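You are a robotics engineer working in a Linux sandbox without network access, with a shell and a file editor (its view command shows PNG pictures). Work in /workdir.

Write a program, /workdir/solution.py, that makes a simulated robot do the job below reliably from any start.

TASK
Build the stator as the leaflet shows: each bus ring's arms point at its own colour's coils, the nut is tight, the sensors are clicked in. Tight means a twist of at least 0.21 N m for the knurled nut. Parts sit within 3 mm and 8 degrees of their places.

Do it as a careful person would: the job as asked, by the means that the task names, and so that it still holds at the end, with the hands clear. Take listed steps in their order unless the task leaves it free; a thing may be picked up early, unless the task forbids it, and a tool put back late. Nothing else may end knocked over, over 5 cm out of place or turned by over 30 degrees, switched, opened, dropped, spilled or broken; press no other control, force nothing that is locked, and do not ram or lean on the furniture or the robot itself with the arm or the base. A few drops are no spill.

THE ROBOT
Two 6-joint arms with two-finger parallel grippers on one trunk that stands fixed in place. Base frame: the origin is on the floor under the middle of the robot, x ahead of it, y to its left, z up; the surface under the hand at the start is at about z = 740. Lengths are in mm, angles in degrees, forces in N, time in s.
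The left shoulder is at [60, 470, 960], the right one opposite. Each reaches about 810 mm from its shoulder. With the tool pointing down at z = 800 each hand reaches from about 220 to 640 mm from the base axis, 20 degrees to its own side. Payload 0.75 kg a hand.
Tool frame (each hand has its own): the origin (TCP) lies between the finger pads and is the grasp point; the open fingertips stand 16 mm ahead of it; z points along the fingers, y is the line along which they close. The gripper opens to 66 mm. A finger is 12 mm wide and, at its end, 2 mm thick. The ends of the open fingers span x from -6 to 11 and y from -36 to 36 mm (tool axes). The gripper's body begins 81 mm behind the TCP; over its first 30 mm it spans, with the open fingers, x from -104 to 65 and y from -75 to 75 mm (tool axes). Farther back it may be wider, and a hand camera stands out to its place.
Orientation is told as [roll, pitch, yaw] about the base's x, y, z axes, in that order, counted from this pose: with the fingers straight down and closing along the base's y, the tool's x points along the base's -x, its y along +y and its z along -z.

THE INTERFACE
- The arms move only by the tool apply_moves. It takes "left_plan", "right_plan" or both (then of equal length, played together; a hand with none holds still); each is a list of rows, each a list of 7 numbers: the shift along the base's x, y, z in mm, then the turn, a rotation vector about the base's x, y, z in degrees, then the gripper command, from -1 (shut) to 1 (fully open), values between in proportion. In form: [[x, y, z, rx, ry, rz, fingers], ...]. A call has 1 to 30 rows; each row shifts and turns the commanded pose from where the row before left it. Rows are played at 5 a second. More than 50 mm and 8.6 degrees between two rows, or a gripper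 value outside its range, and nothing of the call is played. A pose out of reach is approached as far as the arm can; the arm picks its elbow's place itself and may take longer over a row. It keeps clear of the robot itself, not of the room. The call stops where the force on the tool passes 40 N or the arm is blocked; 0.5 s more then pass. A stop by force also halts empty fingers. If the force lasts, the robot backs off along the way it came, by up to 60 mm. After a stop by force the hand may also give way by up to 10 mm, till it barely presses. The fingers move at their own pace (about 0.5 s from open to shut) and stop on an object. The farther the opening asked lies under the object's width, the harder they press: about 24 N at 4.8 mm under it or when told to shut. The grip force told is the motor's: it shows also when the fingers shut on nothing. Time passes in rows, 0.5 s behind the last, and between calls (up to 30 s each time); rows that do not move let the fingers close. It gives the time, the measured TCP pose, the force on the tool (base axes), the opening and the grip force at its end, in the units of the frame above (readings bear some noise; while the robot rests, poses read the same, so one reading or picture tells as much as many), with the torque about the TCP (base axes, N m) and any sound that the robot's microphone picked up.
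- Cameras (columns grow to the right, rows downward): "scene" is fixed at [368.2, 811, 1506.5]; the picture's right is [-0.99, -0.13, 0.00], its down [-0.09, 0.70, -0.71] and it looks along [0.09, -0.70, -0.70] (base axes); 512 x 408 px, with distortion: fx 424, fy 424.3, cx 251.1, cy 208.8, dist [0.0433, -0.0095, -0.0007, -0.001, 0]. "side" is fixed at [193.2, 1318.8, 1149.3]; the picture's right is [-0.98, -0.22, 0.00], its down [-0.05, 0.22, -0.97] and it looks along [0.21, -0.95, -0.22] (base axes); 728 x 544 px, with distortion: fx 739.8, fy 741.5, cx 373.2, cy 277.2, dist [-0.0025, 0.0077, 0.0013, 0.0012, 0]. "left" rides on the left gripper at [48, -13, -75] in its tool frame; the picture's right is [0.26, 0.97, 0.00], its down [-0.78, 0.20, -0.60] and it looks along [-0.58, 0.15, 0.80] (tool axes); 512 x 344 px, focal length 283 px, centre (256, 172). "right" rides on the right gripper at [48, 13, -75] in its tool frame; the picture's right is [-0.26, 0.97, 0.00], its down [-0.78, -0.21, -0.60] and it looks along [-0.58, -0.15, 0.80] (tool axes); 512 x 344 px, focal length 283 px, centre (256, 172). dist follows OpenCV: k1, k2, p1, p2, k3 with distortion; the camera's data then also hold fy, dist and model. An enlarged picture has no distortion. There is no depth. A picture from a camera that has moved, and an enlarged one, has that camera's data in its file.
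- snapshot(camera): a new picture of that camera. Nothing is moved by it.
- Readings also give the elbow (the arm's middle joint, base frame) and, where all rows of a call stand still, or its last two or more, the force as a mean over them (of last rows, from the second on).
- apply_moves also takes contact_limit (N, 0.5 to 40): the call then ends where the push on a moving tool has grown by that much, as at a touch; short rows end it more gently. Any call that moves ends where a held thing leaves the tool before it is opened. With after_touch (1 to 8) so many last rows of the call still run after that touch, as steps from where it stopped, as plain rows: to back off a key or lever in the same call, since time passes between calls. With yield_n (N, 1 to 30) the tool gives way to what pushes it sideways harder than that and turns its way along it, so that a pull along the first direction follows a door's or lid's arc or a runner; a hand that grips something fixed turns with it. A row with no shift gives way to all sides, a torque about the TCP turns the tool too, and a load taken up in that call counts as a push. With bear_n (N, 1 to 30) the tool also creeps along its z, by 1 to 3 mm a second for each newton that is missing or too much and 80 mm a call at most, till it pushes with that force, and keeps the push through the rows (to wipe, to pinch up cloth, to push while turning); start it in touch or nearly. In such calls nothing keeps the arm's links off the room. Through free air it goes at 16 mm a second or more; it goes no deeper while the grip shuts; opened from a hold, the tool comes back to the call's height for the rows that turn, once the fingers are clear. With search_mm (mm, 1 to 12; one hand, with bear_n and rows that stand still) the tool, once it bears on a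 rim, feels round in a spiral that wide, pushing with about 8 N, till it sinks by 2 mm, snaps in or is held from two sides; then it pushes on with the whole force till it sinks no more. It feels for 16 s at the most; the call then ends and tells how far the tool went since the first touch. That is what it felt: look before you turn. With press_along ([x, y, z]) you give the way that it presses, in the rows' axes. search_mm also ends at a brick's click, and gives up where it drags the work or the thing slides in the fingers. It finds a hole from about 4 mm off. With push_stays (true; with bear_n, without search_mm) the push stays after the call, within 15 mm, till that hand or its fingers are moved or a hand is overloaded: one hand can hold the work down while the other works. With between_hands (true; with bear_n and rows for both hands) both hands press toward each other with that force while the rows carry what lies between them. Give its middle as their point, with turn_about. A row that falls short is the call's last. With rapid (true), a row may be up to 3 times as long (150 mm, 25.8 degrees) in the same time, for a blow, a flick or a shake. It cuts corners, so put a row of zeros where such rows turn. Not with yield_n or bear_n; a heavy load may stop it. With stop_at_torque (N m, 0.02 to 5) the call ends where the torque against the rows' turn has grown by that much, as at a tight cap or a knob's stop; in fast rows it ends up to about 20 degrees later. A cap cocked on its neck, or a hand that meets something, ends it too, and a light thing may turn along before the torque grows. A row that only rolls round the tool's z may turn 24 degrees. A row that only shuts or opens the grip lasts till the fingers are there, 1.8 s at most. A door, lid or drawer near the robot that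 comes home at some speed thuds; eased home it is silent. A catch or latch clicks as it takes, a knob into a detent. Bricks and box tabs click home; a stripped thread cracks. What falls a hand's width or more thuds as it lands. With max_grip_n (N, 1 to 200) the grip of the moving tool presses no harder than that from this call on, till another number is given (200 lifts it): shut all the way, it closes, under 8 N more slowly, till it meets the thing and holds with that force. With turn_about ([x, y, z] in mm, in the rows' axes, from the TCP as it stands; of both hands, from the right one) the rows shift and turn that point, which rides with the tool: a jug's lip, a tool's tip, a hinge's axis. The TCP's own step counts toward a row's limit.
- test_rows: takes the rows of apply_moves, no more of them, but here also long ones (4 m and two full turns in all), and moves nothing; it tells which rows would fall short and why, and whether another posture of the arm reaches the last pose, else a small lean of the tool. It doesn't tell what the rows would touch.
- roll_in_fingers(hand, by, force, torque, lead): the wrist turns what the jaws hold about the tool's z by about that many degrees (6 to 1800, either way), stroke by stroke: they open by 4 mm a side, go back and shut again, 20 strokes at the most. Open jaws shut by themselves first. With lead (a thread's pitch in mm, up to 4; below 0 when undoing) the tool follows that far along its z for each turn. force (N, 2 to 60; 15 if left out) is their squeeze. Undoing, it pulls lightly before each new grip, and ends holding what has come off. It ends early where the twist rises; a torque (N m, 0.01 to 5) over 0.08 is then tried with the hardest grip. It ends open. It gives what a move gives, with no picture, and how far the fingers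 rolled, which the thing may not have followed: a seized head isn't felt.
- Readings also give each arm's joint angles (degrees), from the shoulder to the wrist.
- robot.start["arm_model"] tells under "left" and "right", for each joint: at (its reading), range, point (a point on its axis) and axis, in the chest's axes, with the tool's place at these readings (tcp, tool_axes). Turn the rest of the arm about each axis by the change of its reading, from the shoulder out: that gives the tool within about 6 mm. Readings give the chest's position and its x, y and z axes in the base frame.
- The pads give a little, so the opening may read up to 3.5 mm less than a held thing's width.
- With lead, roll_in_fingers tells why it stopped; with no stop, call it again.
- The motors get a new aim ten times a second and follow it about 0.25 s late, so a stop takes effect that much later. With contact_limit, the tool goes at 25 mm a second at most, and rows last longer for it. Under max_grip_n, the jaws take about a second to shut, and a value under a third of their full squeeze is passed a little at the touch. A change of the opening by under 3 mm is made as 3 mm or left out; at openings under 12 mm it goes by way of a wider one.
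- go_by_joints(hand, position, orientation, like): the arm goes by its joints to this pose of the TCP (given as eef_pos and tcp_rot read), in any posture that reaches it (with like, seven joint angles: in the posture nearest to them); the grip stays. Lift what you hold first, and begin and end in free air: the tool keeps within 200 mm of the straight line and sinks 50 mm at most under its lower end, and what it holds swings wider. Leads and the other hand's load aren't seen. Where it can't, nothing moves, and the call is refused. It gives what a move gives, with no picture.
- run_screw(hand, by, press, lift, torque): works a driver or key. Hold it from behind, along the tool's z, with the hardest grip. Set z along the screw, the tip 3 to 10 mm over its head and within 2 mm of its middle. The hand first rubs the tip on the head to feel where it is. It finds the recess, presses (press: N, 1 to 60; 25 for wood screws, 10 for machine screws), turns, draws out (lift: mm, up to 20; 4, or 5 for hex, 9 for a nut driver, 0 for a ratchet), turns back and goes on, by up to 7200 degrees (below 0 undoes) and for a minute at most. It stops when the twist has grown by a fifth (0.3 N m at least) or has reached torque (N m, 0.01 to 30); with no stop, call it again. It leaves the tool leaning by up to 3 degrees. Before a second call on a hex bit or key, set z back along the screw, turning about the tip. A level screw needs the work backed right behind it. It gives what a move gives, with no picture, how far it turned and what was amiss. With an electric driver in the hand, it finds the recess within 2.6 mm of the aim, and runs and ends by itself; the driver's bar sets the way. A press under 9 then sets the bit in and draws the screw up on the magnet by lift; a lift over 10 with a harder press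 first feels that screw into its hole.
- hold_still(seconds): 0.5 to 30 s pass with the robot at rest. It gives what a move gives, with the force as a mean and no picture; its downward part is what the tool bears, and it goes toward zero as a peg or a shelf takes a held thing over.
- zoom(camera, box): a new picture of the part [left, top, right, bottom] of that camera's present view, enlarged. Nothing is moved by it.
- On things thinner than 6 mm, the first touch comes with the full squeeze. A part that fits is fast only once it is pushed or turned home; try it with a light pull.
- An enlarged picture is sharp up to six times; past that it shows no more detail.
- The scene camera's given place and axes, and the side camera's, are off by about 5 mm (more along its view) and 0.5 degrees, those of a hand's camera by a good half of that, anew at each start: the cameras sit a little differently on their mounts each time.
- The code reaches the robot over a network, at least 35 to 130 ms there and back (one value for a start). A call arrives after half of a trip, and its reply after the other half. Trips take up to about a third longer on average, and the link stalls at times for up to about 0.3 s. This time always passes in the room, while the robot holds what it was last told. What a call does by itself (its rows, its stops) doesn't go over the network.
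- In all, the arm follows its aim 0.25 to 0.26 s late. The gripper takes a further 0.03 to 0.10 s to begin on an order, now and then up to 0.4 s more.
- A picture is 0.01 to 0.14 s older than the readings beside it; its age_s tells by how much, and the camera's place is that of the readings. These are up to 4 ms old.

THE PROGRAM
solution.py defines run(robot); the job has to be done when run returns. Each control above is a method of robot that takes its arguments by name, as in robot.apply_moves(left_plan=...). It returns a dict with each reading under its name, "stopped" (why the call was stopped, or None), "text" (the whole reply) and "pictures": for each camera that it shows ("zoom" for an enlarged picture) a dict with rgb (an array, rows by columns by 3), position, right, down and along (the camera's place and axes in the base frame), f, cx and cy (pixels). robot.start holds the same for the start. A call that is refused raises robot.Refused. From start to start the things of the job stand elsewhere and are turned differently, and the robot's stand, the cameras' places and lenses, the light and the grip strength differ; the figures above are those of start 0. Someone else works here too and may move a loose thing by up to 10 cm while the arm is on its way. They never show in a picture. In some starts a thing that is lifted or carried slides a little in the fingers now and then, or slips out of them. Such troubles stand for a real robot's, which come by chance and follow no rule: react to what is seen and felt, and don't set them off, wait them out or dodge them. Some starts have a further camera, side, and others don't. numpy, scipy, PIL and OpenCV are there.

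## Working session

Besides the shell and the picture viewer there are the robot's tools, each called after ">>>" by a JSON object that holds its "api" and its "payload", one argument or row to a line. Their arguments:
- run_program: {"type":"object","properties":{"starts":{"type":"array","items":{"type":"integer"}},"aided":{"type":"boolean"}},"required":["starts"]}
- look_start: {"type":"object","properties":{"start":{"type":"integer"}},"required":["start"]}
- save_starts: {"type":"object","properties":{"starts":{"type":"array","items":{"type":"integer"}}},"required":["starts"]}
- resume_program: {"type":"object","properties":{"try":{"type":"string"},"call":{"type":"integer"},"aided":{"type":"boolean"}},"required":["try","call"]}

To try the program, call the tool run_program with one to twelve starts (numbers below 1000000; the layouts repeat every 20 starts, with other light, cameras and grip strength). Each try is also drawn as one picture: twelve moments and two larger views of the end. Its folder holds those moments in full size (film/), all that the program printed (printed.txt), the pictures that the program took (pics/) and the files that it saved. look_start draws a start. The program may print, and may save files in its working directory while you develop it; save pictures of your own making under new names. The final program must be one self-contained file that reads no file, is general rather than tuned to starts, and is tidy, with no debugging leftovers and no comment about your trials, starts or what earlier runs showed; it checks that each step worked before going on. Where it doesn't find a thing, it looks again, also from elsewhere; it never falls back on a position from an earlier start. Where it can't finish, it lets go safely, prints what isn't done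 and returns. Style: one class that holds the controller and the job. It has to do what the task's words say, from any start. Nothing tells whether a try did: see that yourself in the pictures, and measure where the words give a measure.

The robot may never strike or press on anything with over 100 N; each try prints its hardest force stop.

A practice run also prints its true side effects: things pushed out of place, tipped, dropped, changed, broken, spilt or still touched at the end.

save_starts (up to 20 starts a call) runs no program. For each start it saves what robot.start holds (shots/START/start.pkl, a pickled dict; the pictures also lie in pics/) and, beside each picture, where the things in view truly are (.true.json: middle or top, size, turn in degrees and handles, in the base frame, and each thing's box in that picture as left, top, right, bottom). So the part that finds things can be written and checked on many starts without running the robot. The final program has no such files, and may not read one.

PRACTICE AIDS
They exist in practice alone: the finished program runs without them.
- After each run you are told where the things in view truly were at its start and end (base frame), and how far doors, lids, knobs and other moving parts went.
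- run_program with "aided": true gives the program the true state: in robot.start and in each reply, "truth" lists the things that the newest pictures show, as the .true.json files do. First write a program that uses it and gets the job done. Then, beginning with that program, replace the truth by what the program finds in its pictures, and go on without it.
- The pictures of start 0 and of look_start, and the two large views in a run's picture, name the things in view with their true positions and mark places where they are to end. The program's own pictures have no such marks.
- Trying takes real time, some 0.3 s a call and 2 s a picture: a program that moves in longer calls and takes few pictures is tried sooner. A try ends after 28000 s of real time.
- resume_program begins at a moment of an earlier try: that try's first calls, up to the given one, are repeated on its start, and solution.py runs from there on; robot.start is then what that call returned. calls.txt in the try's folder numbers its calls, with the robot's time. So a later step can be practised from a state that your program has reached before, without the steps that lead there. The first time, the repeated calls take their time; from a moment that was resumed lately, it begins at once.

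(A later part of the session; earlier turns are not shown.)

```bash
cd /workdir; echo == 28; grep "HOP\|way\|TROUBLE\|drag" runs/024_start28/out.txt | cut -c1-140 | head -24; for s in 29 33 37 36; do echo == $s; awk '/HOP sensor/{f=1} f' runs/024_start$s/out.txt | grep "HOP\|TROUBLE\|discover\|down\|shut\|grip" | cut -c1-140 | head -32 | tail -22; done
```

```text
== 28
  26.2     way [345 140] ['yellow coil#1', 'yellow coil#2']
  26.2 HOP yellow coil#2 [340. 116. 740.] left cost 1.08 grasp 16 42 tilt 0 -> (array([280., 220., 740.]), 'up 1.0')
  56.9     way [345 140] ['yellow coil#1']
  56.9 HOP yellow coil#1 [309.  16. 740.] right cost 1.79 grasp 16 42 tilt 0 -> (array([320., -60., 740.]), 'up 1.0')
  78.5     way [345 140] []
 101.6     drag 9 [8.9 8.3 0.8 0.4 0.7 1.1] [25.4, -12.3, -11.0] 27.2 [-55.   47.5  79.5   0.4  56.5 140.4]
 104.6 HOP red coil#7 [384. 249. 740.] left cost 0.00 grasp 16 42 tilt 0 -> ('seat', array([ 61., -16.,  14.]))
 127.8 HOP red coil#8 [465. 205. 740.] left cost 0.00 grasp 5 42 tilt 0 -> ('seat', array([-61.,  16.,  14.]))
 148.4 HOP yellow coil#1 [319. -61. 740.] right cost 1.62 grasp 5 42 tilt 0 -> (array([320., -20., 740.]), 'up 1.0')
 170.1 HOP blue coil#20 [ 317. -346.  740.] right cost 10.04 grasp 5 42 tilt 0 -> (array([ 340., -400.,  740.]), 'up 1.0')
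 189.3 HOP sensor#21 [ 487. -252.  745.] right cost 10.06 grasp 49 15.8 tilt 0 -> (array([ 463., -340.,  745.]), 'up 0.0')
 209.8 HOP yellow coil#15 [ 411. -247.  740.] right cost 10.12 grasp 5 42 tilt 0 -> (array([ 440., -420.,  740.]), 'up 1.0')
 231.2 HOP yellow coil#1 [320. -21. 740.] left cost 1.63 grasp 5 42 tilt 0 -> (array([300., -20., 740.]), 'up 1.0')
 254.4 HOP yellow coil#1 [300. -22. 740.] left cost 1.61 grasp 5 42 tilt 0 -> (array([320., -20., 740.]), 'up 1.0')
 272.0 HOP yellow coil#1 [320. -22. 740.] left cost 1.63 grasp 5 42 tilt 0 -> (array([300., -20., 740.]), 'up 1.0')
 289.6 HOP yellow coil#1 [301. -21. 740.] left cost 1.61 grasp 5 42 tilt 0 -> (array([320., -20., 740.]), 'up 1.0')
 304.8 HOP yellow coil#1 [319. -19. 740.] left cost 1.63 grasp 5 42 tilt 0 -> (array([300., -20., 740.]), 'up 1.0')
 322.9 HOP yellow coil#1 [301. -20. 740.] left cost 1.61 grasp 5 42 tilt 0 -> (array([320., -20., 740.]), 'up 1.0')
 338.9 HOP yellow coil#1 [320. -22. 740.] left cost 1.63 grasp 5 42 tilt 0 -> (array([300., -20., 740.]), 'up 1.0')
 355.9 HOP yellow coil#1 [301. -22. 740.] left cost 1.61 grasp 5 42 tilt 0 -> (array([320., -20., 740.]), 'up 1.0')
 371.6 HOP yellow coil#1 [320. -21. 740.] left cost 1.63 grasp 5 42 tilt 0 -> (array([300., -20., 740.]), 'up 1.0')
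 390.8 HOP yellow coil#1 [300. -20. 740.] left cost 1.61 grasp 5 42 tilt 0 -> (array([320., -20., 740.]), 'up 1.0')
 407.6 HOP yellow coil#1 [320. -20. 740.] left cost 1.63 grasp 5 42 tilt 0 -> (array([300., -20., 740.]), 'up 1.0')
 424.3 HOP yellow coil#1 [300. -19. 740.] left cost 1.61 grasp 5 42 tilt 0 -> (array([320., -20., 740.]), 'up 1.0')
== 29
 965.7     grip 96 sensor#19 0.66 74 [ 0.6 -0.1  0.1 -0.3  0.4  0.4]
 985.4 HOP sensor#20 [ 682. -311.  745.] right cost 4.22 grasp 69 33.9 tilt 20 -> (array([ 675., -328.,  745.]), 'up 0.0')
1003.2     shut right sensor#20 33.9 32.9 [-0.6 -4.   1.1  0.3 -0.2  0.2]
1006.9     grip 99 sensor#20 0.72 89 [-1.  -0.3 -0.1  0.5  1.  -1. ]
1009.4     down sensor#20 1 [ 0.6 -0.3  0.9 -0.1  0.   0.1]
1012.3 HOP sensor#20 [ 676. -329.  745.] right cost 2.23 grasp 52 15.8 tilt 30 -> (array([380.,   0., 740.]), 'up 1.0')
1029.2     shut right sensor#20 15.8 14.9 [-0.5  0.6  0.5  0.1  0.1  0.2]
1034.3     grip 101 sensor#20 0.62 74 [-1.5 -0.3 -0.5 -1.  -2.  -1. ]
1037.1     down sensor#20 1 [ 1.1  0.1  1.   0.1 -0.3  0. ]
1040.0 HOP sensor#20 [381.   0. 740.] left cost 0.00 grasp 16 15.8 tilt 0 -> ('seat', array([112.,   0.,  13.]))
1056.4     shut left sensor#20 15.8 14.9 [-0.3  0.4 -1.3  0.2  0.3 -0. ]
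1060.3     grip 103 sensor#20 0.66 60 [ 0.1 -0.   2.9 -0.2  1.4  0. ]
1071.5 HOP sensor#21 [ 730. -215.  745.] left cost inf grasp 0 15.8 tilt 38 -> (array([400.,   0., 740.]), 'up 1.0')
1071.5   TROUBLE no way to take the sensor
1084.9     discover 105 holder [241. 264.] 0.37 dark [0.44, 0.88, 0.0, 0.66, 0.7]
1084.9 HOP sensor#21 [ 730. -215.  745.] left cost inf grasp 0 15.8 tilt 38 -> (array([400.,   0., 740.]), 'up 1.0')
1084.9   TROUBLE no way to take the sensor
1099.5 HOP sensor#21 [ 730. -215.  745.] left cost inf grasp 0 15.8 tilt 38 -> (array([400.,   0., 740.]), 'up 1.0')
1099.5   TROUBLE no way to take the sensor
1110.7 HOP sensor#21 [ 730. -215.  745.] left cost inf grasp 0 15.8 tilt 38 -> (array([400.,   0., 740.]), 'up 1.0')
1110.7   TROUBLE no way to take the sensor
1123.0 HOP sensor#21 [ 730. -215.  745.] left cost inf grasp 0 15.8 tilt 38 -> (array([400.,   0., 740.]), 'up 1.0')
== 33
 882.0     discover 97 nut [669. 274.] 0.41 pale [0.43, 1.0, 0.05, 0.72, 0.58]
 897.3     discover 101 sensor [ 550. -184.] 0.42 dark [0.54, 1.0, 0.24, 0.79, 1.12]
 897.3 HOP sensor#24 [ 533. -180.  745.] right cost 4.43 grasp 71 33.9 tilt 2 -> (array([ 488., -195.,  745.]), 'up 0.0')
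 918.8     shut right sensor#24 33.9 32.9 [ 2.5  0.5 -2.4 -0.3  0.1  0.1]
 924.4     grip 103 sensor#24 0.63 71 [-10.1   4.3   1.    1.4   0.3 -24. ]
 928.3     down sensor#24 1 [17.5 10.  44.3  2.9 -4.8  0.1]
 928.3   TROUBLE the part does not get down to the bench
 939.1     grip 104 sensor#24 0.64 71 [-0.4  0.   0.  -0.   0.7 -0. ]
 943.0     down sensor#24 1 [ 2.8  2.6 11.8  0.8 -0.8  0.1]
 943.0   TROUBLE the part does not get down to the bench
 950.7     grip 105 sensor#24 0.68 88 [-3.6 -0.7 -0.2 -1.   0.5  0.4]
 954.7     down sensor#24 1 [ 2.9  4.7 12.5  0.7 -1.2  0.5]
 954.7   TROUBLE the part does not get down to the bench
 963.5     grip 106 sensor#24 0.72 87 [-1.3 -0.5 -0.4  0.3  0.7 -0.4]
 967.3     down sensor#24 1 [ 3.1  1.6 13.7  1.  -0.4 -0.3]
 967.3   TROUBLE the part does not get down to the bench
 974.6     grip 107 sensor#24 0.69 73 [-0.4  0.1 -0.1  0.1  0.5  2. ]
 978.6     down sensor#24 1 [ 1.9  2.8 13.6  1.  -0.2 -0.1]
 978.6   TROUBLE the part does not get down to the bench
 986.5     grip 108 sensor#24 0.71 74 [-0.3  0.1 -0.   0.   0.4  0.7]
 990.3     down sensor#24 1 [ 1.3  2.6 14.   0.7 -0.4 -0.2]
 990.3   TROUBLE the part does not get down to the bench
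== 37
 906.0 HOP sensor#23 [ 577. -170.  745.] right cost 4.46 grasp 82 33.9 tilt 2 -> (array([ 575., -228.,  745.]), 'up 0.0')
 932.1     shut right sensor#23 33.9 32.9 [-0.3  1.4 -1.8 -0.3  0.2  0.2]
 934.9     grip 103 sensor#23 0.73 111 [-4.4 -2.8  0.4 -2.   1.9 -0.2]
 938.2     down sensor#23 1 [ 0.2 -1.5  1.1 -0.   0.   0. ]
 941.0 HOP sensor#23 [ 575. -230.  745.] right cost 2.14 grasp 52 15.8 tilt 30 -> (array([380.,   0., 740.]), 'up 1.0')
 963.5     shut right sensor#23 15.8 14.9 [-0.5  0.4  0.5 -0.1 -0.2  0.3]
 968.0     grip 105 sensor#23 0.76 96 [-2.2 -0.7 -0.2 -1.9 -2.9 -2.7]
 971.1     down sensor#23 1 [-0.6 -0.3  1.2  0.1 -0.2  0.4]
 974.0 HOP sensor#23 [379.  -0. 740.] left cost 0.00 grasp 16 15.8 tilt 0 -> ('seat', array([112.,   0.,  13.]))
 986.6   TROUBLE the fingers did not get round the part
 991.0 HOP sensor#23 [379.   0. 740.] left cost 0.10 grasp 27 11.4 tilt 0 -> ('seat', array([112.,   0.,  13.]))
1001.6     shut left sensor#23 11.4 10.9 [ 0.7 -1.8 -0.4  0.5 -0.2  0.3]
1004.9     grip 109 sensor#23 0.55 46 [-0.  -0.2 -0.8 -0.3  0.8  1.1]
1014.2 HOP sensor#18 [652. -84. 745.] left cost inf grasp 0 15.8 tilt 38 -> (array([460.,  60., 740.]), 'up 1.0')
1014.2   TROUBLE no way to take the sensor
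1031.8 HOP sensor#18 [652. -84. 745.] left cost inf grasp 0 15.8 tilt 38 -> (array([460.,  60., 740.]), 'up 1.0')
1031.8   TROUBLE no way to take the sensor
1047.1 HOP sensor#18 [652. -84. 745.] left cost inf grasp 0 15.8 tilt 38 -> (array([460.,  60., 740.]), 'up 1.0')
1047.1   TROUBLE no way to take the sensor
1062.8 HOP sensor#18 [652. -84. 745.] left cost inf grasp 0 15.8 tilt 38 -> (array([460.,  60., 740.]), 'up 1.0')
1062.8   TROUBLE no way to take the sensor
1078.4 HOP sensor#18 [652. -84. 745.] left cost inf grasp 0 15.8 tilt 38 -> (array([460.,  60., 740.]), 'up 1.0')
== 36
 923.5     grip 89 sensor#14 0.55 67 [-0.3  0.   0.4  0.1  1.2  0.8]
 930.2 HOP sensor#6 [497. -57. 745.] left cost 2.11 grasp 65 15.8 tilt 50 -> (array([440.,  40., 740.]), 'up 1.0')
 955.2     shut left sensor#6 15.8 14.9 [ 0.1 -0.1  0.1  0.2  0.   0.2]
 960.8     grip 92 sensor#6 0.77 31 [  4.    0.    2.1  -0.3 -10.1   0.1]
 963.4     down sensor#6 1 [ 0.5 -0.4  3.5 -0.2  0.   0.1]
 966.5 HOP sensor#6 [441.  39. 740.] left cost 0.00 grasp 16 15.8 tilt 0 -> ('seat', array([112.,   0.,  13.]))
 975.7     shut left sensor#6 15.8 14.9 [ 0.8  1.5 -2.2 -0.2  0.   0.2]
 982.9     grip 94 sensor#6 0.58 63 [-0.4  0.3  0.1  0.9  0.9  1.7]
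 990.0 HOP sensor#15 [ 523. -204.  745.] right cost 3.11 grasp 60 15.8 tilt 0 -> (array([ 528., -235.,  745.]), 'up 0.0')
1006.1     discover 96 sensor [ 508. -215.] 0.50 dark [0.5, 1.0, 0.0, 1.0, 1.04]
1006.1   TROUBLE no sensor where one was seen
1012.0 HOP sensor#23 [ 497. -226.  745.] right cost 3.12 grasp 49 15.8 tilt 0 -> (array([ 480., -237.,  745.]), 'up 0.0')
1028.0     shut right sensor#23 15.8 14.9 [-1.6  1.3  0.3  0.1 -0.  -0.3]
1031.3     grip 99 sensor#23 0.65 98 [ 1.1  0.2 -0.5  1.3 -3.5 -1.9]
1033.7     down sensor#23 1 [-0.8 -0.6  1.  -0.2 -0.1  0.1]
1037.0 HOP sensor#23 [ 479. -237.  745.] right cost 2.11 grasp 52 15.8 tilt 30 -> (array([320., -40., 740.]), 'up 1.0')
1051.6     shut right sensor#23 15.8 14.9 [ 1.5  1.4  0.9 -0.1  0.3  0. ]
1056.5     grip 101 sensor#23 0.70 75 [-0.4 -0.8  0.5 -1.2 -2.  -1.7]
1059.8     down sensor#23 1 [-0.5 -0.3  1.  -0.3  0.2 -0.1]
1063.2 HOP sensor#23 [319. -41. 740.] left cost 0.00 grasp 16 15.8 tilt 0 -> ('seat', array([112.,  40.,  13.]))
1077.2     shut left sensor#23 15.8 14.9 [ 0.5  0.   2.3 -0.1  0.3  0. ]
1080.1     grip 103 sensor#23 0.63 60 [-0.6  0.   0.2  0.2  1.6  0.5]
```

```bash
cd /workdir; awk '/HOP sensor/{f=1} f' runs/024_start33/out.txt | grep -v "press\|aligned" | cut -c1-150 | sed -n 14,75p; cat dev/util.py
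```

```text
 850.2     grip 93 sensor#9 0.51 64 [-0.4  0.1  2.   0.4 -1.3  2.5]
 850.2     sight 93 stator#10 0.69 734 [-0.2 -0.1  1.9  0.1  0.4  0.1] 25
 850.2   view 93 left tip [361.6 277.4 801.7] seen 2 missing [('sensor', None)]
 855.8   EXTRA {'heard': 'snap'}
 858.8     sight 94 stator#10 0.66 768 [-0.2  0.1  1.3  0.2  0.3  0. ] 14
 858.8   view 94 left tip [364.7 275.6 812.9] seen 1 missing [('sensor', None)]
 858.8     seated 94 sensor#9 0.55 62 [ 0.  -0.   0.5  0.2  0.4 -1.3] 0.74
 858.8 call 589
 858.8 HOP sensor#21 [579. -57. 745.] left cost inf grasp 0 15.8 tilt 38 -> (array([420.,  40., 740.]), 'up 1.0')
 858.8   TROUBLE no way to take the sensor
 875.4   view 95 left tip [286.  340.  937.8] seen 1 missing [('sensor', None)]
 878.8   view 96 left tip [299.8 231.1 940.4] seen 1 missing [('sensor', None)]
 882.0     discover 97 nut [669. 274.] 0.41 pale [0.43, 1.0, 0.05, 0.72, 0.58]
 882.0   view 97 left tip [311.6 402.4 940.2] seen 1 missing [('sensor', None)]
 885.1     pocket 98 0 0.69 {'mat': 1.0}
 885.1     pocket 98 36 0.69 {'mat': 1.0}
 885.1   view 98 left tip [305.3  48.1 939.6] seen 3 missing [('sensor', None)]
 888.2   view 99 left tip [392.3 382.7 942.7] seen 1 missing [('sensor', None)]
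 891.7   view 100 left tip [478.9 470.4 938.3] seen 0 missing [('sensor', None)]
 897.3     pocket 101 -36 0.77 {'mat': 0.74, 'dark': 0.26}
 897.3     pocket 101 0 0.77 {'mat': 0.76, 'dark': 0.24}
 897.3     pocket 101 36 0.81 {'mat': 0.72, 'dark': 0.28}
 897.3     discover 101 sensor [ 550. -184.] 0.42 dark [0.54, 1.0, 0.24, 0.79, 1.12]
 897.3   view 101 right tip [ 360.  -173.4  940.4] seen 3 missing []
 897.3 call 606
 897.3 HOP sensor#24 [ 533. -180.  745.] right cost 4.43 grasp 71 33.9 tilt 2 -> (array([ 488., -195.,  745.]), 'up 0.0')
 914.1     sight 102 sensor#24 0.46 98 [-3.1  2.4 -2.4 -1.7 -0.7  1.9] 28
 914.1   view 102 right tip [ 547.8 -182.2  783.5] seen 1 missing []
 918.8     shut right sensor#24 33.9 32.9 [ 2.5  0.5 -2.4 -0.3  0.1  0.1]
 924.4     grip 103 sensor#24 0.63 71 [-10.1   4.3   1.    1.4   0.3 -24. ]
 924.4     pocket 103 -36 0.58 {'mat': 1.0}
 924.4   view 103 right tip [ 480.3 -179.5  768.1] seen 2 missing []
 928.3     down sensor#24 1 [17.5 10.  44.3  2.9 -4.8  0.1]
 928.3   TROUBLE the part does not get down to the bench
 929.8 call 620
 939.1     grip 104 sensor#24 0.64 71 [-0.4  0.   0.  -0.   0.7 -0. ]
 939.1   view 104 right tip [ 478.3 -175.7  761.4] seen 1 missing []
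 943.0     down sensor#24 1 [ 2.8  2.6 11.8  0.8 -0.8  0.1]
 943.0   TROUBLE the part does not get down to the bench
 944.2 call 626
 950.7     grip 105 sensor#24 0.68 88 [-3.6 -0.7 -0.2 -1.   0.5  0.4]
 950.7   view 105 right tip [ 458.5 -155.2  760.1] seen 1 missing []
 954.7     down sensor#24 1 [ 2.9  4.7 12.5  0.7 -1.2  0.5]
 954.7   TROUBLE the part does not get down to the bench
 956.1 call 632
 963.5     grip 106 sensor#24 0.72 87 [-1.3 -0.5 -0.4  0.3  0.7 -0.4]
 963.5   view 106 right tip [ 460.4 -156.9  753.9] seen 1 missing []
 967.3     down sensor#24 1 [ 3.1  1.6 13.7  1.  -0.4 -0.3]
 967.3   TROUBLE the part does not get down to the bench
 968.5 call 638
 974.6     grip 107 sensor#24 0.69 73 [-0.4  0.1 -0.1  0.1  0.5  2. ]
 974.6   view 107 right tip [ 439.9 -134.2  753.7] seen 1 missing []
 978.6     down sensor#24 1 [ 1.9  2.8 13.6  1.  -0.2 -0.1]
 978.6   TROUBLE the part does not get down to the bench
 979.9 call 644
 986.5     grip 108 sensor#24 0.71 74 [-0.3  0.1 -0.   0.   0.4  0.7]
 986.5   view 108 right tip [ 438.6 -133.7  753.2] seen 1 missing []
 990.3     down sensor#24 1 [ 1.3  2.6 14.   0.7 -0.4 -0.2]
 990.3   TROUBLE the part does not get down to the bench
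END seated 18 pics 108 cpu 152
import json,glob,sys,pickle,os
sys.path.insert(0,'/workdir/dev'); sys.path.insert(0,'/workdir/tmp')
from vis import *
from mt import mont
np.set_printoptions(precision=2,suppress=True,linewidth=170)
def load(f):
    j=json.load(open(f[:-3]+'json')); j['rgb']=np.ascontiguousarray(cv2.imread(f)[...,::-1]); v=make_view(j); v['file']=f; return v
def draw(view,items,k=2,crop=None,gain=1.5):
    im=cv2.resize(np.clip(view['rgb'][...,::-1]*gain,0,255).astype(np.uint8),None,fx=k,fy=k,interpolation=cv2.INTER_CUBIC)
    im=np.ascontiguousarray(im)
    for it in items:
        shape,frame=it[:2]; col=it[2] if len(it)>2 else (0,255,0)
        p,a=edge_points(view,shape,frame,it[3] if len(it)>3 else (),spacing=3)
        for u in project(view,carry(frame,p)):
            c=((u+.5)*k-.5); cv2.circle(im,(int(round(c[0])),int(round(c[1]))),1 if k>3 else 0,col,-1)
    if crop: im=im[crop[1]*k:crop[3]*k,crop[0]*k:crop[2]*k]
    return im
def dark_free(v,thr=50):
    g=cv2.GaussianBlur(v['rgb'].max(2),(0,0),1.5)
    m=cv2.morphologyEx((g<thr).astype(np.uint8),cv2.MORPH_OPEN,np.ones((9,9)))
    n,l,st,_=cv2.connectedComponentsWithStats(m)
    m=np.isin(l,[i for i in range(1,n) if st[i,4]>6000])
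    v['free']=1-cv2.dilate(m.astype(np.uint8),np.ones((9,9)))
```

```bash
cd /workdir && ls && wc -l dev/*.py && cat build.py
```

```text
build.py
dev
pics
runs
shots
solution.py
start0
tmp
    68 dev/arm.py
    40 dev/base0.py
   339 dev/cls_job.py
   124 dev/cls_move.py
   124 dev/cls_plan.py
   401 dev/cls_see.py
    82 dev/ctl0.py
   138 dev/devmain.py
    41 dev/exp1.py
    29 dev/exp2.py
    19 dev/exp3.py
    17 dev/exp4.py
    18 dev/exp5.py
    86 dev/exp6.py
    43 dev/exp7.py
    23 dev/kin.py
    91 dev/models.py
    24 dev/partsp.py
    36 dev/pfit.py
   106 dev/plan.py
    57 dev/see.py
    20 dev/statorp.py
    23 dev/util.py
   294 dev/vis.py
  2243 total
import sys,re
final='--final' in sys.argv
files=[a for a in sys.argv[1:] if not a.startswith('--')] or 'vis models arm see plan cls_see cls_move cls_plan cls_job'.split()+(['main'] if final else ['devmain'])
out=''
for f in files:
    lines=[l for l in open('dev/'+f+'.py').read().split('\n') if not l.rstrip().endswith('# dev') and not (final and l.rstrip().endswith('# log'))]
    text='\n'.join(lines).strip('\n')
    out+=('' if not out else '\n\n' if text.startswith('    ') else '\n\n\n')+text
for a in sys.argv:
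    if a.startswith('--resume='):
        folder,call=a[9:].split(':'); out=out.replace('RESUME = None','RESUME = (%r, %s)'%(folder,call))
    if a.startswith('--stop='):
        out=out.replace('STOP_AT = 99999','STOP_AT = '+a[7:])
open('tmp/built.py' if '--tmp' in sys.argv else 'solution.py','w').write(out+'\n')
```

```bash
cd /workdir && cat dev/vis.py dev/models.py
```

```text
from contextlib import suppress
from itertools import product
from types import SimpleNamespace

import cv2
import numpy as np
from scipy.spatial.transform import Rotation

Trouble = RuntimeError
PAINTS = ("other", "mat", "red", "yellow", "blue", "copper", "pale", "dark")
SLIDE_LIMIT = 80


def rot(vector):
    return cv2.Rodrigues(np.radians(np.asarray(vector, float)))[0]


def rotvec(matrix):
    return np.degrees(Rotation.from_matrix(matrix[:3, :3]).as_rotvec())


def pose(position=(0, 0, 0), turn=(0, 0, 0)):
    """A 4 x 4 pose from a position and a rotation vector or matrix."""
    result = np.eye(4)
    result[:3, :3] = turn if np.ndim(turn) == 2 else rot(turn)
    result[:3, 3] = position
    return result


def flat(x, y, z, yaw=0.0):
    return pose((x, y, z), (0, 0, yaw))


def inv(frame):
    return pose(-frame[:3, :3].T @ frame[:3, 3], frame[:3, :3].T)


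def carry(frame, points):
    return np.asarray(points, float) @ frame[:3, :3].T + frame[:3, 3]


def unit(vectors):
    vectors = np.asarray(vectors, float)
    return vectors / np.maximum(np.linalg.norm(vectors, axis=-1, keepdims=True), 1e-12)


def wrap(angle, period=360.0):
    return (angle + period / 2) % period - period / 2


def yaw_of(frame):
    return float(np.degrees(np.arctan2(frame[1, 0], frame[0, 0])))


def ngon(radius, sides=36, phase=0.0):
    angles = np.radians(phase + np.arange(sides) * 360.0 / sides)
    return radius * np.c_[np.cos(angles), np.sin(angles)]


def rect(x0, x1, y0, y1):
    return np.array([[x0, y0], [x1, y0], [x1, y1], [x0, y1]], float)


def inset(polygon, by):
    """A convex, counter-clockwise polygon with every side moved inward."""
    along = unit(np.roll(polygon, -1, 0) - polygon)
    inward = np.c_[-along[:, 1], along[:, 0]]
    before = np.roll(inward, 1, 0)
    return polygon + by * (inward + before) / (1 + (inward * before).sum(1, keepdims=True))


def loft(*rings, skip=(), solid=True):
    """A convex body through (polygon, height) rings, as (edges, [planes]).

    An edge is a row of: start, end, both face normals, and whether it shows only as an outline.
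    """
    points = [np.c_[polygon, np.full(len(polygon), float(z))] for polygon, z in rings]
    count = len(points[0])
    up = np.tile([0.0, 0.0, 1.0], (count, 1))
    sides = [unit(np.cross(np.roll(a, -1, 0) - a, b - a)) for a, b in zip(points, points[1:])]
    faces = [-up] + sides + [up]
    edges = [np.c_[ring, np.roll(ring, -1, 0), faces[i], faces[i + 1], np.zeros(count)]
             for i, ring in enumerate(points) if i not in skip]
    edges += [np.c_[a, b, side, np.roll(side, 1, 0), np.full(count, count > 8)]
              for a, b, side in zip(points, points[1:], sides) if b[0, 2] - a[0, 2] > 4.4]
    stride = max(count // 12, 1)
    planes = [np.c_[side, (side * ring).sum(1)][::stride] for side, ring in zip(sides, points)]
    if stride > 1:
        planes = [plane - [0, 0, 0, 0.035] * plane for plane in planes]
    planes += [[[0, 0, -1, -rings[0][1]], [0, 0, 1, rings[-1][1]]]]
    return np.vstack(edges), [np.vstack(planes)] if solid else []


def rim(polygon, z, closed=True):
    """The edge of a hole or of a mark in a top face."""
    ring = np.c_[polygon, np.full(len(polygon), float(z))]
    up = np.tile([0.0, 0.0, 1.0], (len(ring), 1))
    edges = np.c_[ring, np.roll(ring, -1, 0), up, up, np.zeros(len(ring))]
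    return edges if closed else edges[:-1], []


def moved(frame, shape):
    edges, solids = shape
    turn = frame[:3, :3]
    edges = np.c_[carry(frame, edges[:, 0:3]), carry(frame, edges[:, 3:6]),
                  edges[:, 6:9] @ turn.T, edges[:, 9:12] @ turn.T, edges[:, 12]]
    return edges, [np.c_[s[:, :3] @ turn.T, s[:, 3] + s[:, :3] @ turn.T @ frame[:3, 3]] for s in solids]


def join(*shapes):
    return np.vstack([edges for edges, _ in shapes]), [s for _, solids in shapes for s in solids]


def hidden(points, eye, solids):
    """Which points have one of the convex solids between them and the eye."""
    result = np.zeros(len(points), bool)
    rays = eye - points
    start = points + 0.6 * unit(rays)
    for planes in solids:
        gap = planes[:, 3] - 0.1 - start @ planes[:, :3].T
        rate = rays @ planes[:, :3].T
        at = gap / np.where(np.abs(rate) < 1e-9, 1e-9, rate)
        enter = np.where(rate <= -1e-9, at, 0).max(1)
        leave = np.where(rate > -1e-9, at, 1).min(1)
        result |= np.maximum(enter, 0) < np.minimum(leave, 1)
    return result


def make_view(picture):
    """A picture without distortion, with its lens and its camera's pose as read."""
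    f, cx, cy = picture["f"], picture["cx"], picture["cy"]
    rgb = picture["rgb"]
    if np.any(picture.get("dist", 0)):
        lens = np.array([[f, 0, cx], [0, picture.get("fy", f), cy], [0, 0, 1]])
        rgb = cv2.undistort(rgb, lens, np.asarray(picture["dist"], float), None,
                            np.array([[f, 0, cx], [0, f, cy], [0, 0, 1]]))
    axes = Rotation.from_matrix(np.array([picture[k] for k in ("right", "down", "along")]).T).as_matrix()
    return {"rgb": rgb, "image": cv2.GaussianBlur(rgb.astype(np.float32), (0, 0), 0.6), "f": f,
            "centre": np.array([cx, cy]) - 0.5, "pose": pose(picture["position"], axes),
            "free": np.ones(rgb.shape[:2], np.uint8)}


def project(view, points):
    points = np.asarray(points, float)
    return view["centre"] + view["f"] * points[..., :2] / np.maximum(points[..., 2:], 1.0)


def lookup(image, pixels):
    pixels = pixels.astype(np.float32)
    if pixels.ndim == 2:
        return lookup(image, pixels[:, None])[:, 0]
    return cv2.remap(image, pixels[..., 0], pixels[..., 1], cv2.INTER_LINEAR, borderMode=cv2.BORDER_REPLICATE)


def is_free(view, pixels):
    height, width = view["free"].shape
    u, v = np.round(pixels[..., 0]).astype(int), np.round(pixels[..., 1]).astype(int)
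    inside = (u > 1) & (v > 1) & (u < width - 2) & (v < height - 2)
    return inside & (view["free"][v.clip(0, height - 1), u.clip(0, width - 1)] > 0)


def edge_points(view, shape, frame, blockers=(), spacing=4.0):
    """Visible points on a shape's edges and their directions, in the shape's frame."""
    edges, solids = shape
    eye = inv(frame)[:3, 3]
    sight = unit(eye - edges[:, :3])
    first, second = (sight * edges[:, 6:9]).sum(1), (sight * edges[:, 9:12]).sum(1)
    edges = edges[np.where(edges[:, 12] > 0, first * second < 0, np.maximum(first, second) > 0.03)]
    ends = [project(view, carry(frame, edges[:, k:k + 3])) for k in (0, 3)]
    counts = np.clip(np.round(np.linalg.norm(ends[1] - ends[0], axis=1) / spacing), 1, 60).astype(int)
    which = np.repeat(np.arange(len(edges)), counts)
    share = (np.arange(len(which)) - np.repeat(np.cumsum(counts) - counts, counts) + 0.5) / counts[which]
    run = (edges[:, 3:6] - edges[:, :3])[which]
    points = edges[which, :3] + run * share[:, None]
    seen = carry(frame, points)
    keep = is_free(view, project(view, seen)) & (seen[:, 2] > 15)
    keep[keep] = ~hidden(points[keep], eye, solids) & ~hidden(seen[keep], np.zeros(3), blockers)
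    return points[keep], unit(run[keep])


def edge_normals(view, frame, points, along):
    pixels = project(view, carry(frame, points))
    tangent = unit(project(view, carry(frame, points + 0.1 * along)) - pixels)
    return pixels, np.c_[-tangent[:, 1], tangent[:, 0]]


def edge_peaks(view, pixels, normals, reach):
    """Along each normal: where the picture's edges lie, and how clear they are (0 to 1)."""
    steps = np.arange(-reach - 2, reach + 3, dtype=float)
    line = pixels[:, None] + steps[None, :, None] * normals[:, None]
    tangent = np.c_[-normals[:, 1], normals[:, 0]][:, None]
    colours = sum(lookup(view["image"], line + k * tangent) for k in (-1.2, 0, 1.2)) / 3
    slope = np.linalg.norm(colours[:, 2:] - colours[:, :-2], axis=2)
    left, middle, right = slope[:, :-2], slope[:, 1:-1], slope[:, 2:]
    peak = (middle >= left) & (middle > right) & is_free(view, line[:, 2:-2])
    places = steps[2:-2] + np.where(peak, 0.5 * (left - right) / np.minimum(left - 2 * middle + right, -1e-6), 0)
    return places, peak * middle ** 2 / (middle ** 2 + 14.0 ** 2)


def pixel_rates(view, frame, points, normals):
    """How far edge points move along their normals per mm and per degree of the shape's own motion."""
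    seen = carry(frame, points)
    scale = view["f"] / seen[:, 2:]
    pull = np.c_[normals, -(normals * seen[:, :2]).sum(1, keepdims=True) / seen[:, 2:]] * scale @ frame[:3, :3]
    return np.c_[pull, np.radians(np.cross(points, pull))]


def offset(start, end):
    """The shift and the turn, in start's own axes, that lead from one pose to another."""
    step = inv(start) @ end
    return np.r_[step[:3, 3], rotvec(step)]


def fit_edges(view, shape, frame, spread, blockers=(), widths=(4, 3, 2, 1.4, 1, 0.7, 0.7), anchor=None):
    """Refines a shape's pose in the camera frame. spread is the prior's covariance about anchor."""
    anchor = frame if anchor is None else anchor
    prior = np.linalg.inv(spread if np.ndim(spread) == 2 else np.diag(np.square(spread, dtype=float)))
    result = {"pose": frame, "match": 0.0, "count": 0, "info": np.zeros((6, 6))}
    for index, width in enumerate(widths):
        if index % 3 == 0:
            points, along = edge_points(view, shape, frame, blockers)
            if len(points) < 8:
                return result
        pixels, normals = edge_normals(view, frame, points, along)
        places, clear = edge_peaks(view, pixels, normals, int(np.ceil(3 * width)))
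        rates = pixel_rates(view, frame, points, normals)
        step, away = np.zeros(6), offset(anchor, frame)
        for _ in range(3):
            votes = clear * np.exp(-0.5 * ((places - (rates @ step)[:, None]) / width) ** 2)
            total = votes.sum(1)
            target = (votes * places).sum(1) / (total + 1e-9)
            weight = total / (total + 0.25) / max(width, 1.0) ** 2
            info = rates.T @ (rates * weight[:, None])
            step = np.linalg.solve(info + prior, rates.T @ (weight * target) - prior @ away)
        frame = frame @ pose(step[:3], step[3:])
    return {"pose": frame, "match": float(votes.max(1).mean()), "count": len(points), "info": info}


def edge_layers(image, free):
    """Two pictures that tell how clear the edges are and which way they run."""
    du, dv = (cv2.Sobel(image, cv2.CV_32F, *k, scale=0.25) for k in ((1, 0), (0, 1)))
    uu, vv, uv = (du * du).sum(2), (dv * dv).sum(2), (du * dv).sum(2)
    damp = free / (uu + vv + 20.0 ** 2)
    return [cv2.GaussianBlur(k * damp, (0, 0), 1.2) for k in (uu - vv, 2 * uv)]


def slide_search(view, shape, frame, reach, blockers=()):
    """The score and the pose, turned about the camera by up to reach pixels, at which edges meet best."""
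    points, along = edge_points(view, shape, frame, blockers, spacing=3.0)
    if len(points) < 8:
        return 0.0, frame
    pixels, normals = edge_normals(view, frame, points, along)
    if "layers" not in view:
        view["layers"] = [np.pad(layer, SLIDE_LIMIT) for layer in edge_layers(view["image"], view["free"])]
    reach = int(np.clip(reach, 1, SLIDE_LIMIT))
    weights = (normals[:, 0] ** 2 - normals[:, 1] ** 2, 2 * normals[:, 0] * normals[:, 1])
    cells = np.round(pixels).astype(int) + SLIDE_LIMIT
    low, high = cells.min(0), cells.max(0) + 1
    score = 0
    for layer, weight in zip(view["layers"], weights):
        pattern = np.zeros((high - low)[::-1], np.float32)
        np.add.at(pattern, tuple((cells - low)[:, ::-1].T), weight)
        window = layer[low[1] - reach:high[1] + reach, low[0] - reach:high[0] + reach]
        score = score + cv2.matchTemplate(window, pattern, cv2.TM_CCORR)
    _, best, _, peak = cv2.minMaxLoc(score)
    middle = np.median(pixels, 0) - view["centre"]
    before, after = unit(np.r_[middle, view["f"]]), unit(np.r_[middle + peak - reach, view["f"]])
    return best / (len(points) + 10), pose(turn=np.degrees(np.cross(before, after))) @ frame


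def silhouette(view, points, margin=0.0):
    """The mask of the convex hull of these camera-frame points, grown by margin pixels."""
    mask = np.zeros(view["free"].shape, np.uint8)
    hull = cv2.convexHull(np.round(8 * project(view, points).clip(-3000, 3000)).astype(np.int32))
    cv2.fillConvexPoly(mask, hull, 1, shift=3)
    if margin:
        cv2.polylines(mask, [hull], True, 1, int(2 * margin), shift=3)
    return mask > 0


def paint(view, mat):
    """Sorts the pixels by colour, taking the bench mat's colour as neutral."""
    ratio = np.log((cv2.GaussianBlur(view["image"], (0, 0), 0.8) + 4) / (mat + 4))
    red, blue, light = ratio[..., 0] - ratio[..., 1], ratio[..., 2] - ratio[..., 1], ratio.max(2)
    tests = {"blue": (blue > 0.25) & (red < 0.05), "red": (red > 0.4) & (blue > -0.4 * red),
             "yellow": (blue < -0.3) & (red < -0.55 * blue), "copper": red > 0.28, "dark": light < -0.42,
             "mat": (np.abs(red) < 0.06) & (np.abs(blue) < 0.07) & (light < 0.32), "pale": light > 0.2}
    return np.select(list(tests.values()), [PAINTS.index(name) for name in tests], PAINTS.index("other"))


def on_level(view, camera, pixels, height):
    """Where the rays through these pixels come down to a height."""
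    rays = np.concatenate([(pixels - view["centre"]) / view["f"], np.ones_like(pixels[..., :1])], -1) @ camera[:3, :3].T
    return camera[:3, 3] + rays * (height - camera[2, 3]) / np.minimum(rays[..., 2:], -1e-3)
from vis import *  # dev

TABLE, BENCH_EDGE = 740.0, 235.0
DOWN = np.diag([-1.0, 1.0, -1.0])
COIL_RADIUS, DISC_TOP, TOOTH_TOP, BOSS_TOP, HEX_TOP, STUD_TOP = 63.5, 13.8, 41.8, 43.0, 69.5, 97.8
SOCKET_RADIUS, SOCKET_PITCH, SOCKET_TOP, SOCKET_FLOOR = 112.0, 40.0, 24.0, 12.8


def trapezoid(x0, x1, half0, half1):
    return np.array([[x0, -half0], [x1, -half1], [x1, half1], [x0, half0]], float)


def prism(polygon, z0, z1, **options):
    return loft((polygon, z0), (polygon, z1), **options)


def stator_shape():
    """The back iron, standing on z = 0, with its sensor tab along +x."""
    tooth, post = trapezoid(48.6, 78.35, 6.0, 14.0), ngon(11.55, 6, 30)
    tooth = loft((tooth, DISC_TOP), (tooth, 38.8), (inset(tooth, 1.45), TOOTH_TOP))
    tab = prism(rect(72, 127.8, -59.8, 59.8), 1.8, 12.8)
    parts = [moved(flat(0, 0, 0, 15 + 30 * k), tooth) for k in range(12)]
    parts += [loft((ngon(92, 72), 3.8), (ngon(92, 72), 11.9), (ngon(90, 72), DISC_TOP)),
              loft((ngon(15.9), DISC_TOP), (ngon(15.9), 40.8), (ngon(14), BOSS_TOP)),
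              loft((post, BOSS_TOP), (post, 66.3), (inset(post, 1.4), HEX_TOP)),
              loft((ngon(3.95, 24), HEX_TOP), (ngon(3.95, 24), STUD_TOP - 1), (ngon(3, 24), STUD_TOP), skip=(0, 1)),
              (tab[0][np.maximum(tab[0][:, 0], tab[0][:, 3]) > 100], tab[1])]
    socket = join(prism(rect(-8.3, 8.3, -10.3, 10.3), 13.3, SOCKET_TOP), rim(rect(-6.3, 6.3, -8.3, 8.3), SOCKET_TOP))
    return join(*parts, *[moved(flat(SOCKET_RADIUS, k * SOCKET_PITCH, 0), socket) for k in (-1, 0, 1)])


def ring_shape():
    arm = join(prism(rect(25, 50, -6, 6), 3.25, 5.7), rim(ngon(2.3, 12) + [44, 0], 5.7))
    return join(prism(ngon(26, 48), 0, 9), rim(ngon(11.85, 6, 30), 9), arm, moved(flat(0, 0, 0, 180), arm))


def holder_shape():
    pockets = [rim(rect(k - 7.7, k + 7.7, -5.7, 5.7), 13.5) for k in (-36, 0, 36)]
    screws = [rim(ngon(3.7, 16) + [x, y], 4) for x in (-57, 57) for y in (-10, 10)]
    return join(prism(rect(-50, 50, -17, 17), 3, 13.5, skip=(0,)), prism(rect(-64, 64, -17, 17), 0, 3),
                *pockets, *screws)


COIL_OUTLINE, COIL_HOLE = trapezoid(-21, 21, 10.7, 22), trapezoid(-15.4, 15.4, 6.3, 14.55)
SHAPES = {
    "stator": stator_shape(),
    "coil": join(prism(COIL_OUTLINE, 22, 24), prism(COIL_OUTLINE, 0, 2), rim(COIL_HOLE, 24),
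                 prism(inset(COIL_OUTLINE, 1), 2, 22, skip=(0, 1))),
    "ring": ring_shape(),
    "washer": join(prism(ngon(24, 48), 0, 8.1), rim(ngon(4.5, 24), 8.1)),
    "nut": join(prism(ngon(16.05, 48), 5, 14), prism(ngon(10), 0, 5, skip=(1,)), rim(ngon(4.5, 24), 14)),
    "sensor": join(prism(rect(-5, 5, -7, 7), 0, 22), prism(rect(-5.7, 5.7, -7.9, 7.9), 22, 33.9),
                   rim(ngon(2.9, 16), 33.9)),
    "holder": holder_shape(),
}

UPRIGHT, POCKET = np.eye(4), pose((0, 0, 3))
RESTS = {
    "coil": [UPRIGHT],
    "nut": [UPRIGHT],
    "sensor": [UPRIGHT, pose((0, 0, 5.6), (0, 88, 0)) @ pose((0, 0, -17)),
               pose((0, 0, 7.7), rot((0, 87.7, 0)) @ rot((0, 0, 90))) @ pose((0, 0, -17))],
}
CORNERS = {kind: np.unique(edges[:, :3].round(1), axis=0) for kind, (edges, _) in SHAPES.items()}
CORES = dict(CORNERS, ring=CORNERS["ring"][np.hypot(*CORNERS["ring"][:, :2].T) < 27])
PERIODS = {"stator": 360, "coil": 360, "ring": 180, "washer": 15, "nut": 15, "sensor": 180, "holder": 180}
LOOKS = {"coil": (("red", "yellow", "blue"), 150, 2600), "ring": (("red", "yellow", "blue"), 700, 3200),
         "washer": (("pale",), 600, 2800), "nut": (("yellow", "pale"), 250, 1500),
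         "sensor": (("dark",), 110, 1500), "holder": (("dark",), 1500, 8500)}

TIP = pose((2.9, 0, 17.8))


def finger_outline(opening):
    """The edges of both fingertips that stand against the background, about the middle between the tips."""
    rows = []
    for side in (-1, 1):
        inner = side * (opening / 2 + 0.4)
        near, far = np.array([5.2, inner, 0]), np.array([-5.2, inner, 0])
        outer = near + [0, side * 0.45, 0]
        rows += [np.r_[near, far], np.r_[far, far + [-2.9, 0, -20]],
                 np.r_[outer + [0.4, side * 0.8, -2], outer + [4.3, side * 7.8, -20]]]
    return np.c_[rows, np.tile([1.0, 0, 0, 1, 0, 0, 0], (6, 1))], []


def finger_hulls(opening):
    """Corner points of convex pieces that cover both fingers."""
    blade = [[5.2, 0, 0], [-5.2, 0, 0], [5.2, 0.9, 0], [-5.2, 0.9, 0],
             [17.2, 0, -55], [-13.4, 0, -55], [17.2, 22.4, -55], [-13.4, 22.4, -55], [-16, 0, -75], [-16, 22, -75]]
    root = [[x, y, z] for x, z in ((15, -55), (22.5, -62), (24, -70), (10, -80), (-14, -78)) for y in (2, 27)]
    return [(np.array(piece) + [0, opening / 2, 0]) * [1, side, 1] for piece in (blade, root) for side in (-1, 1)]
```

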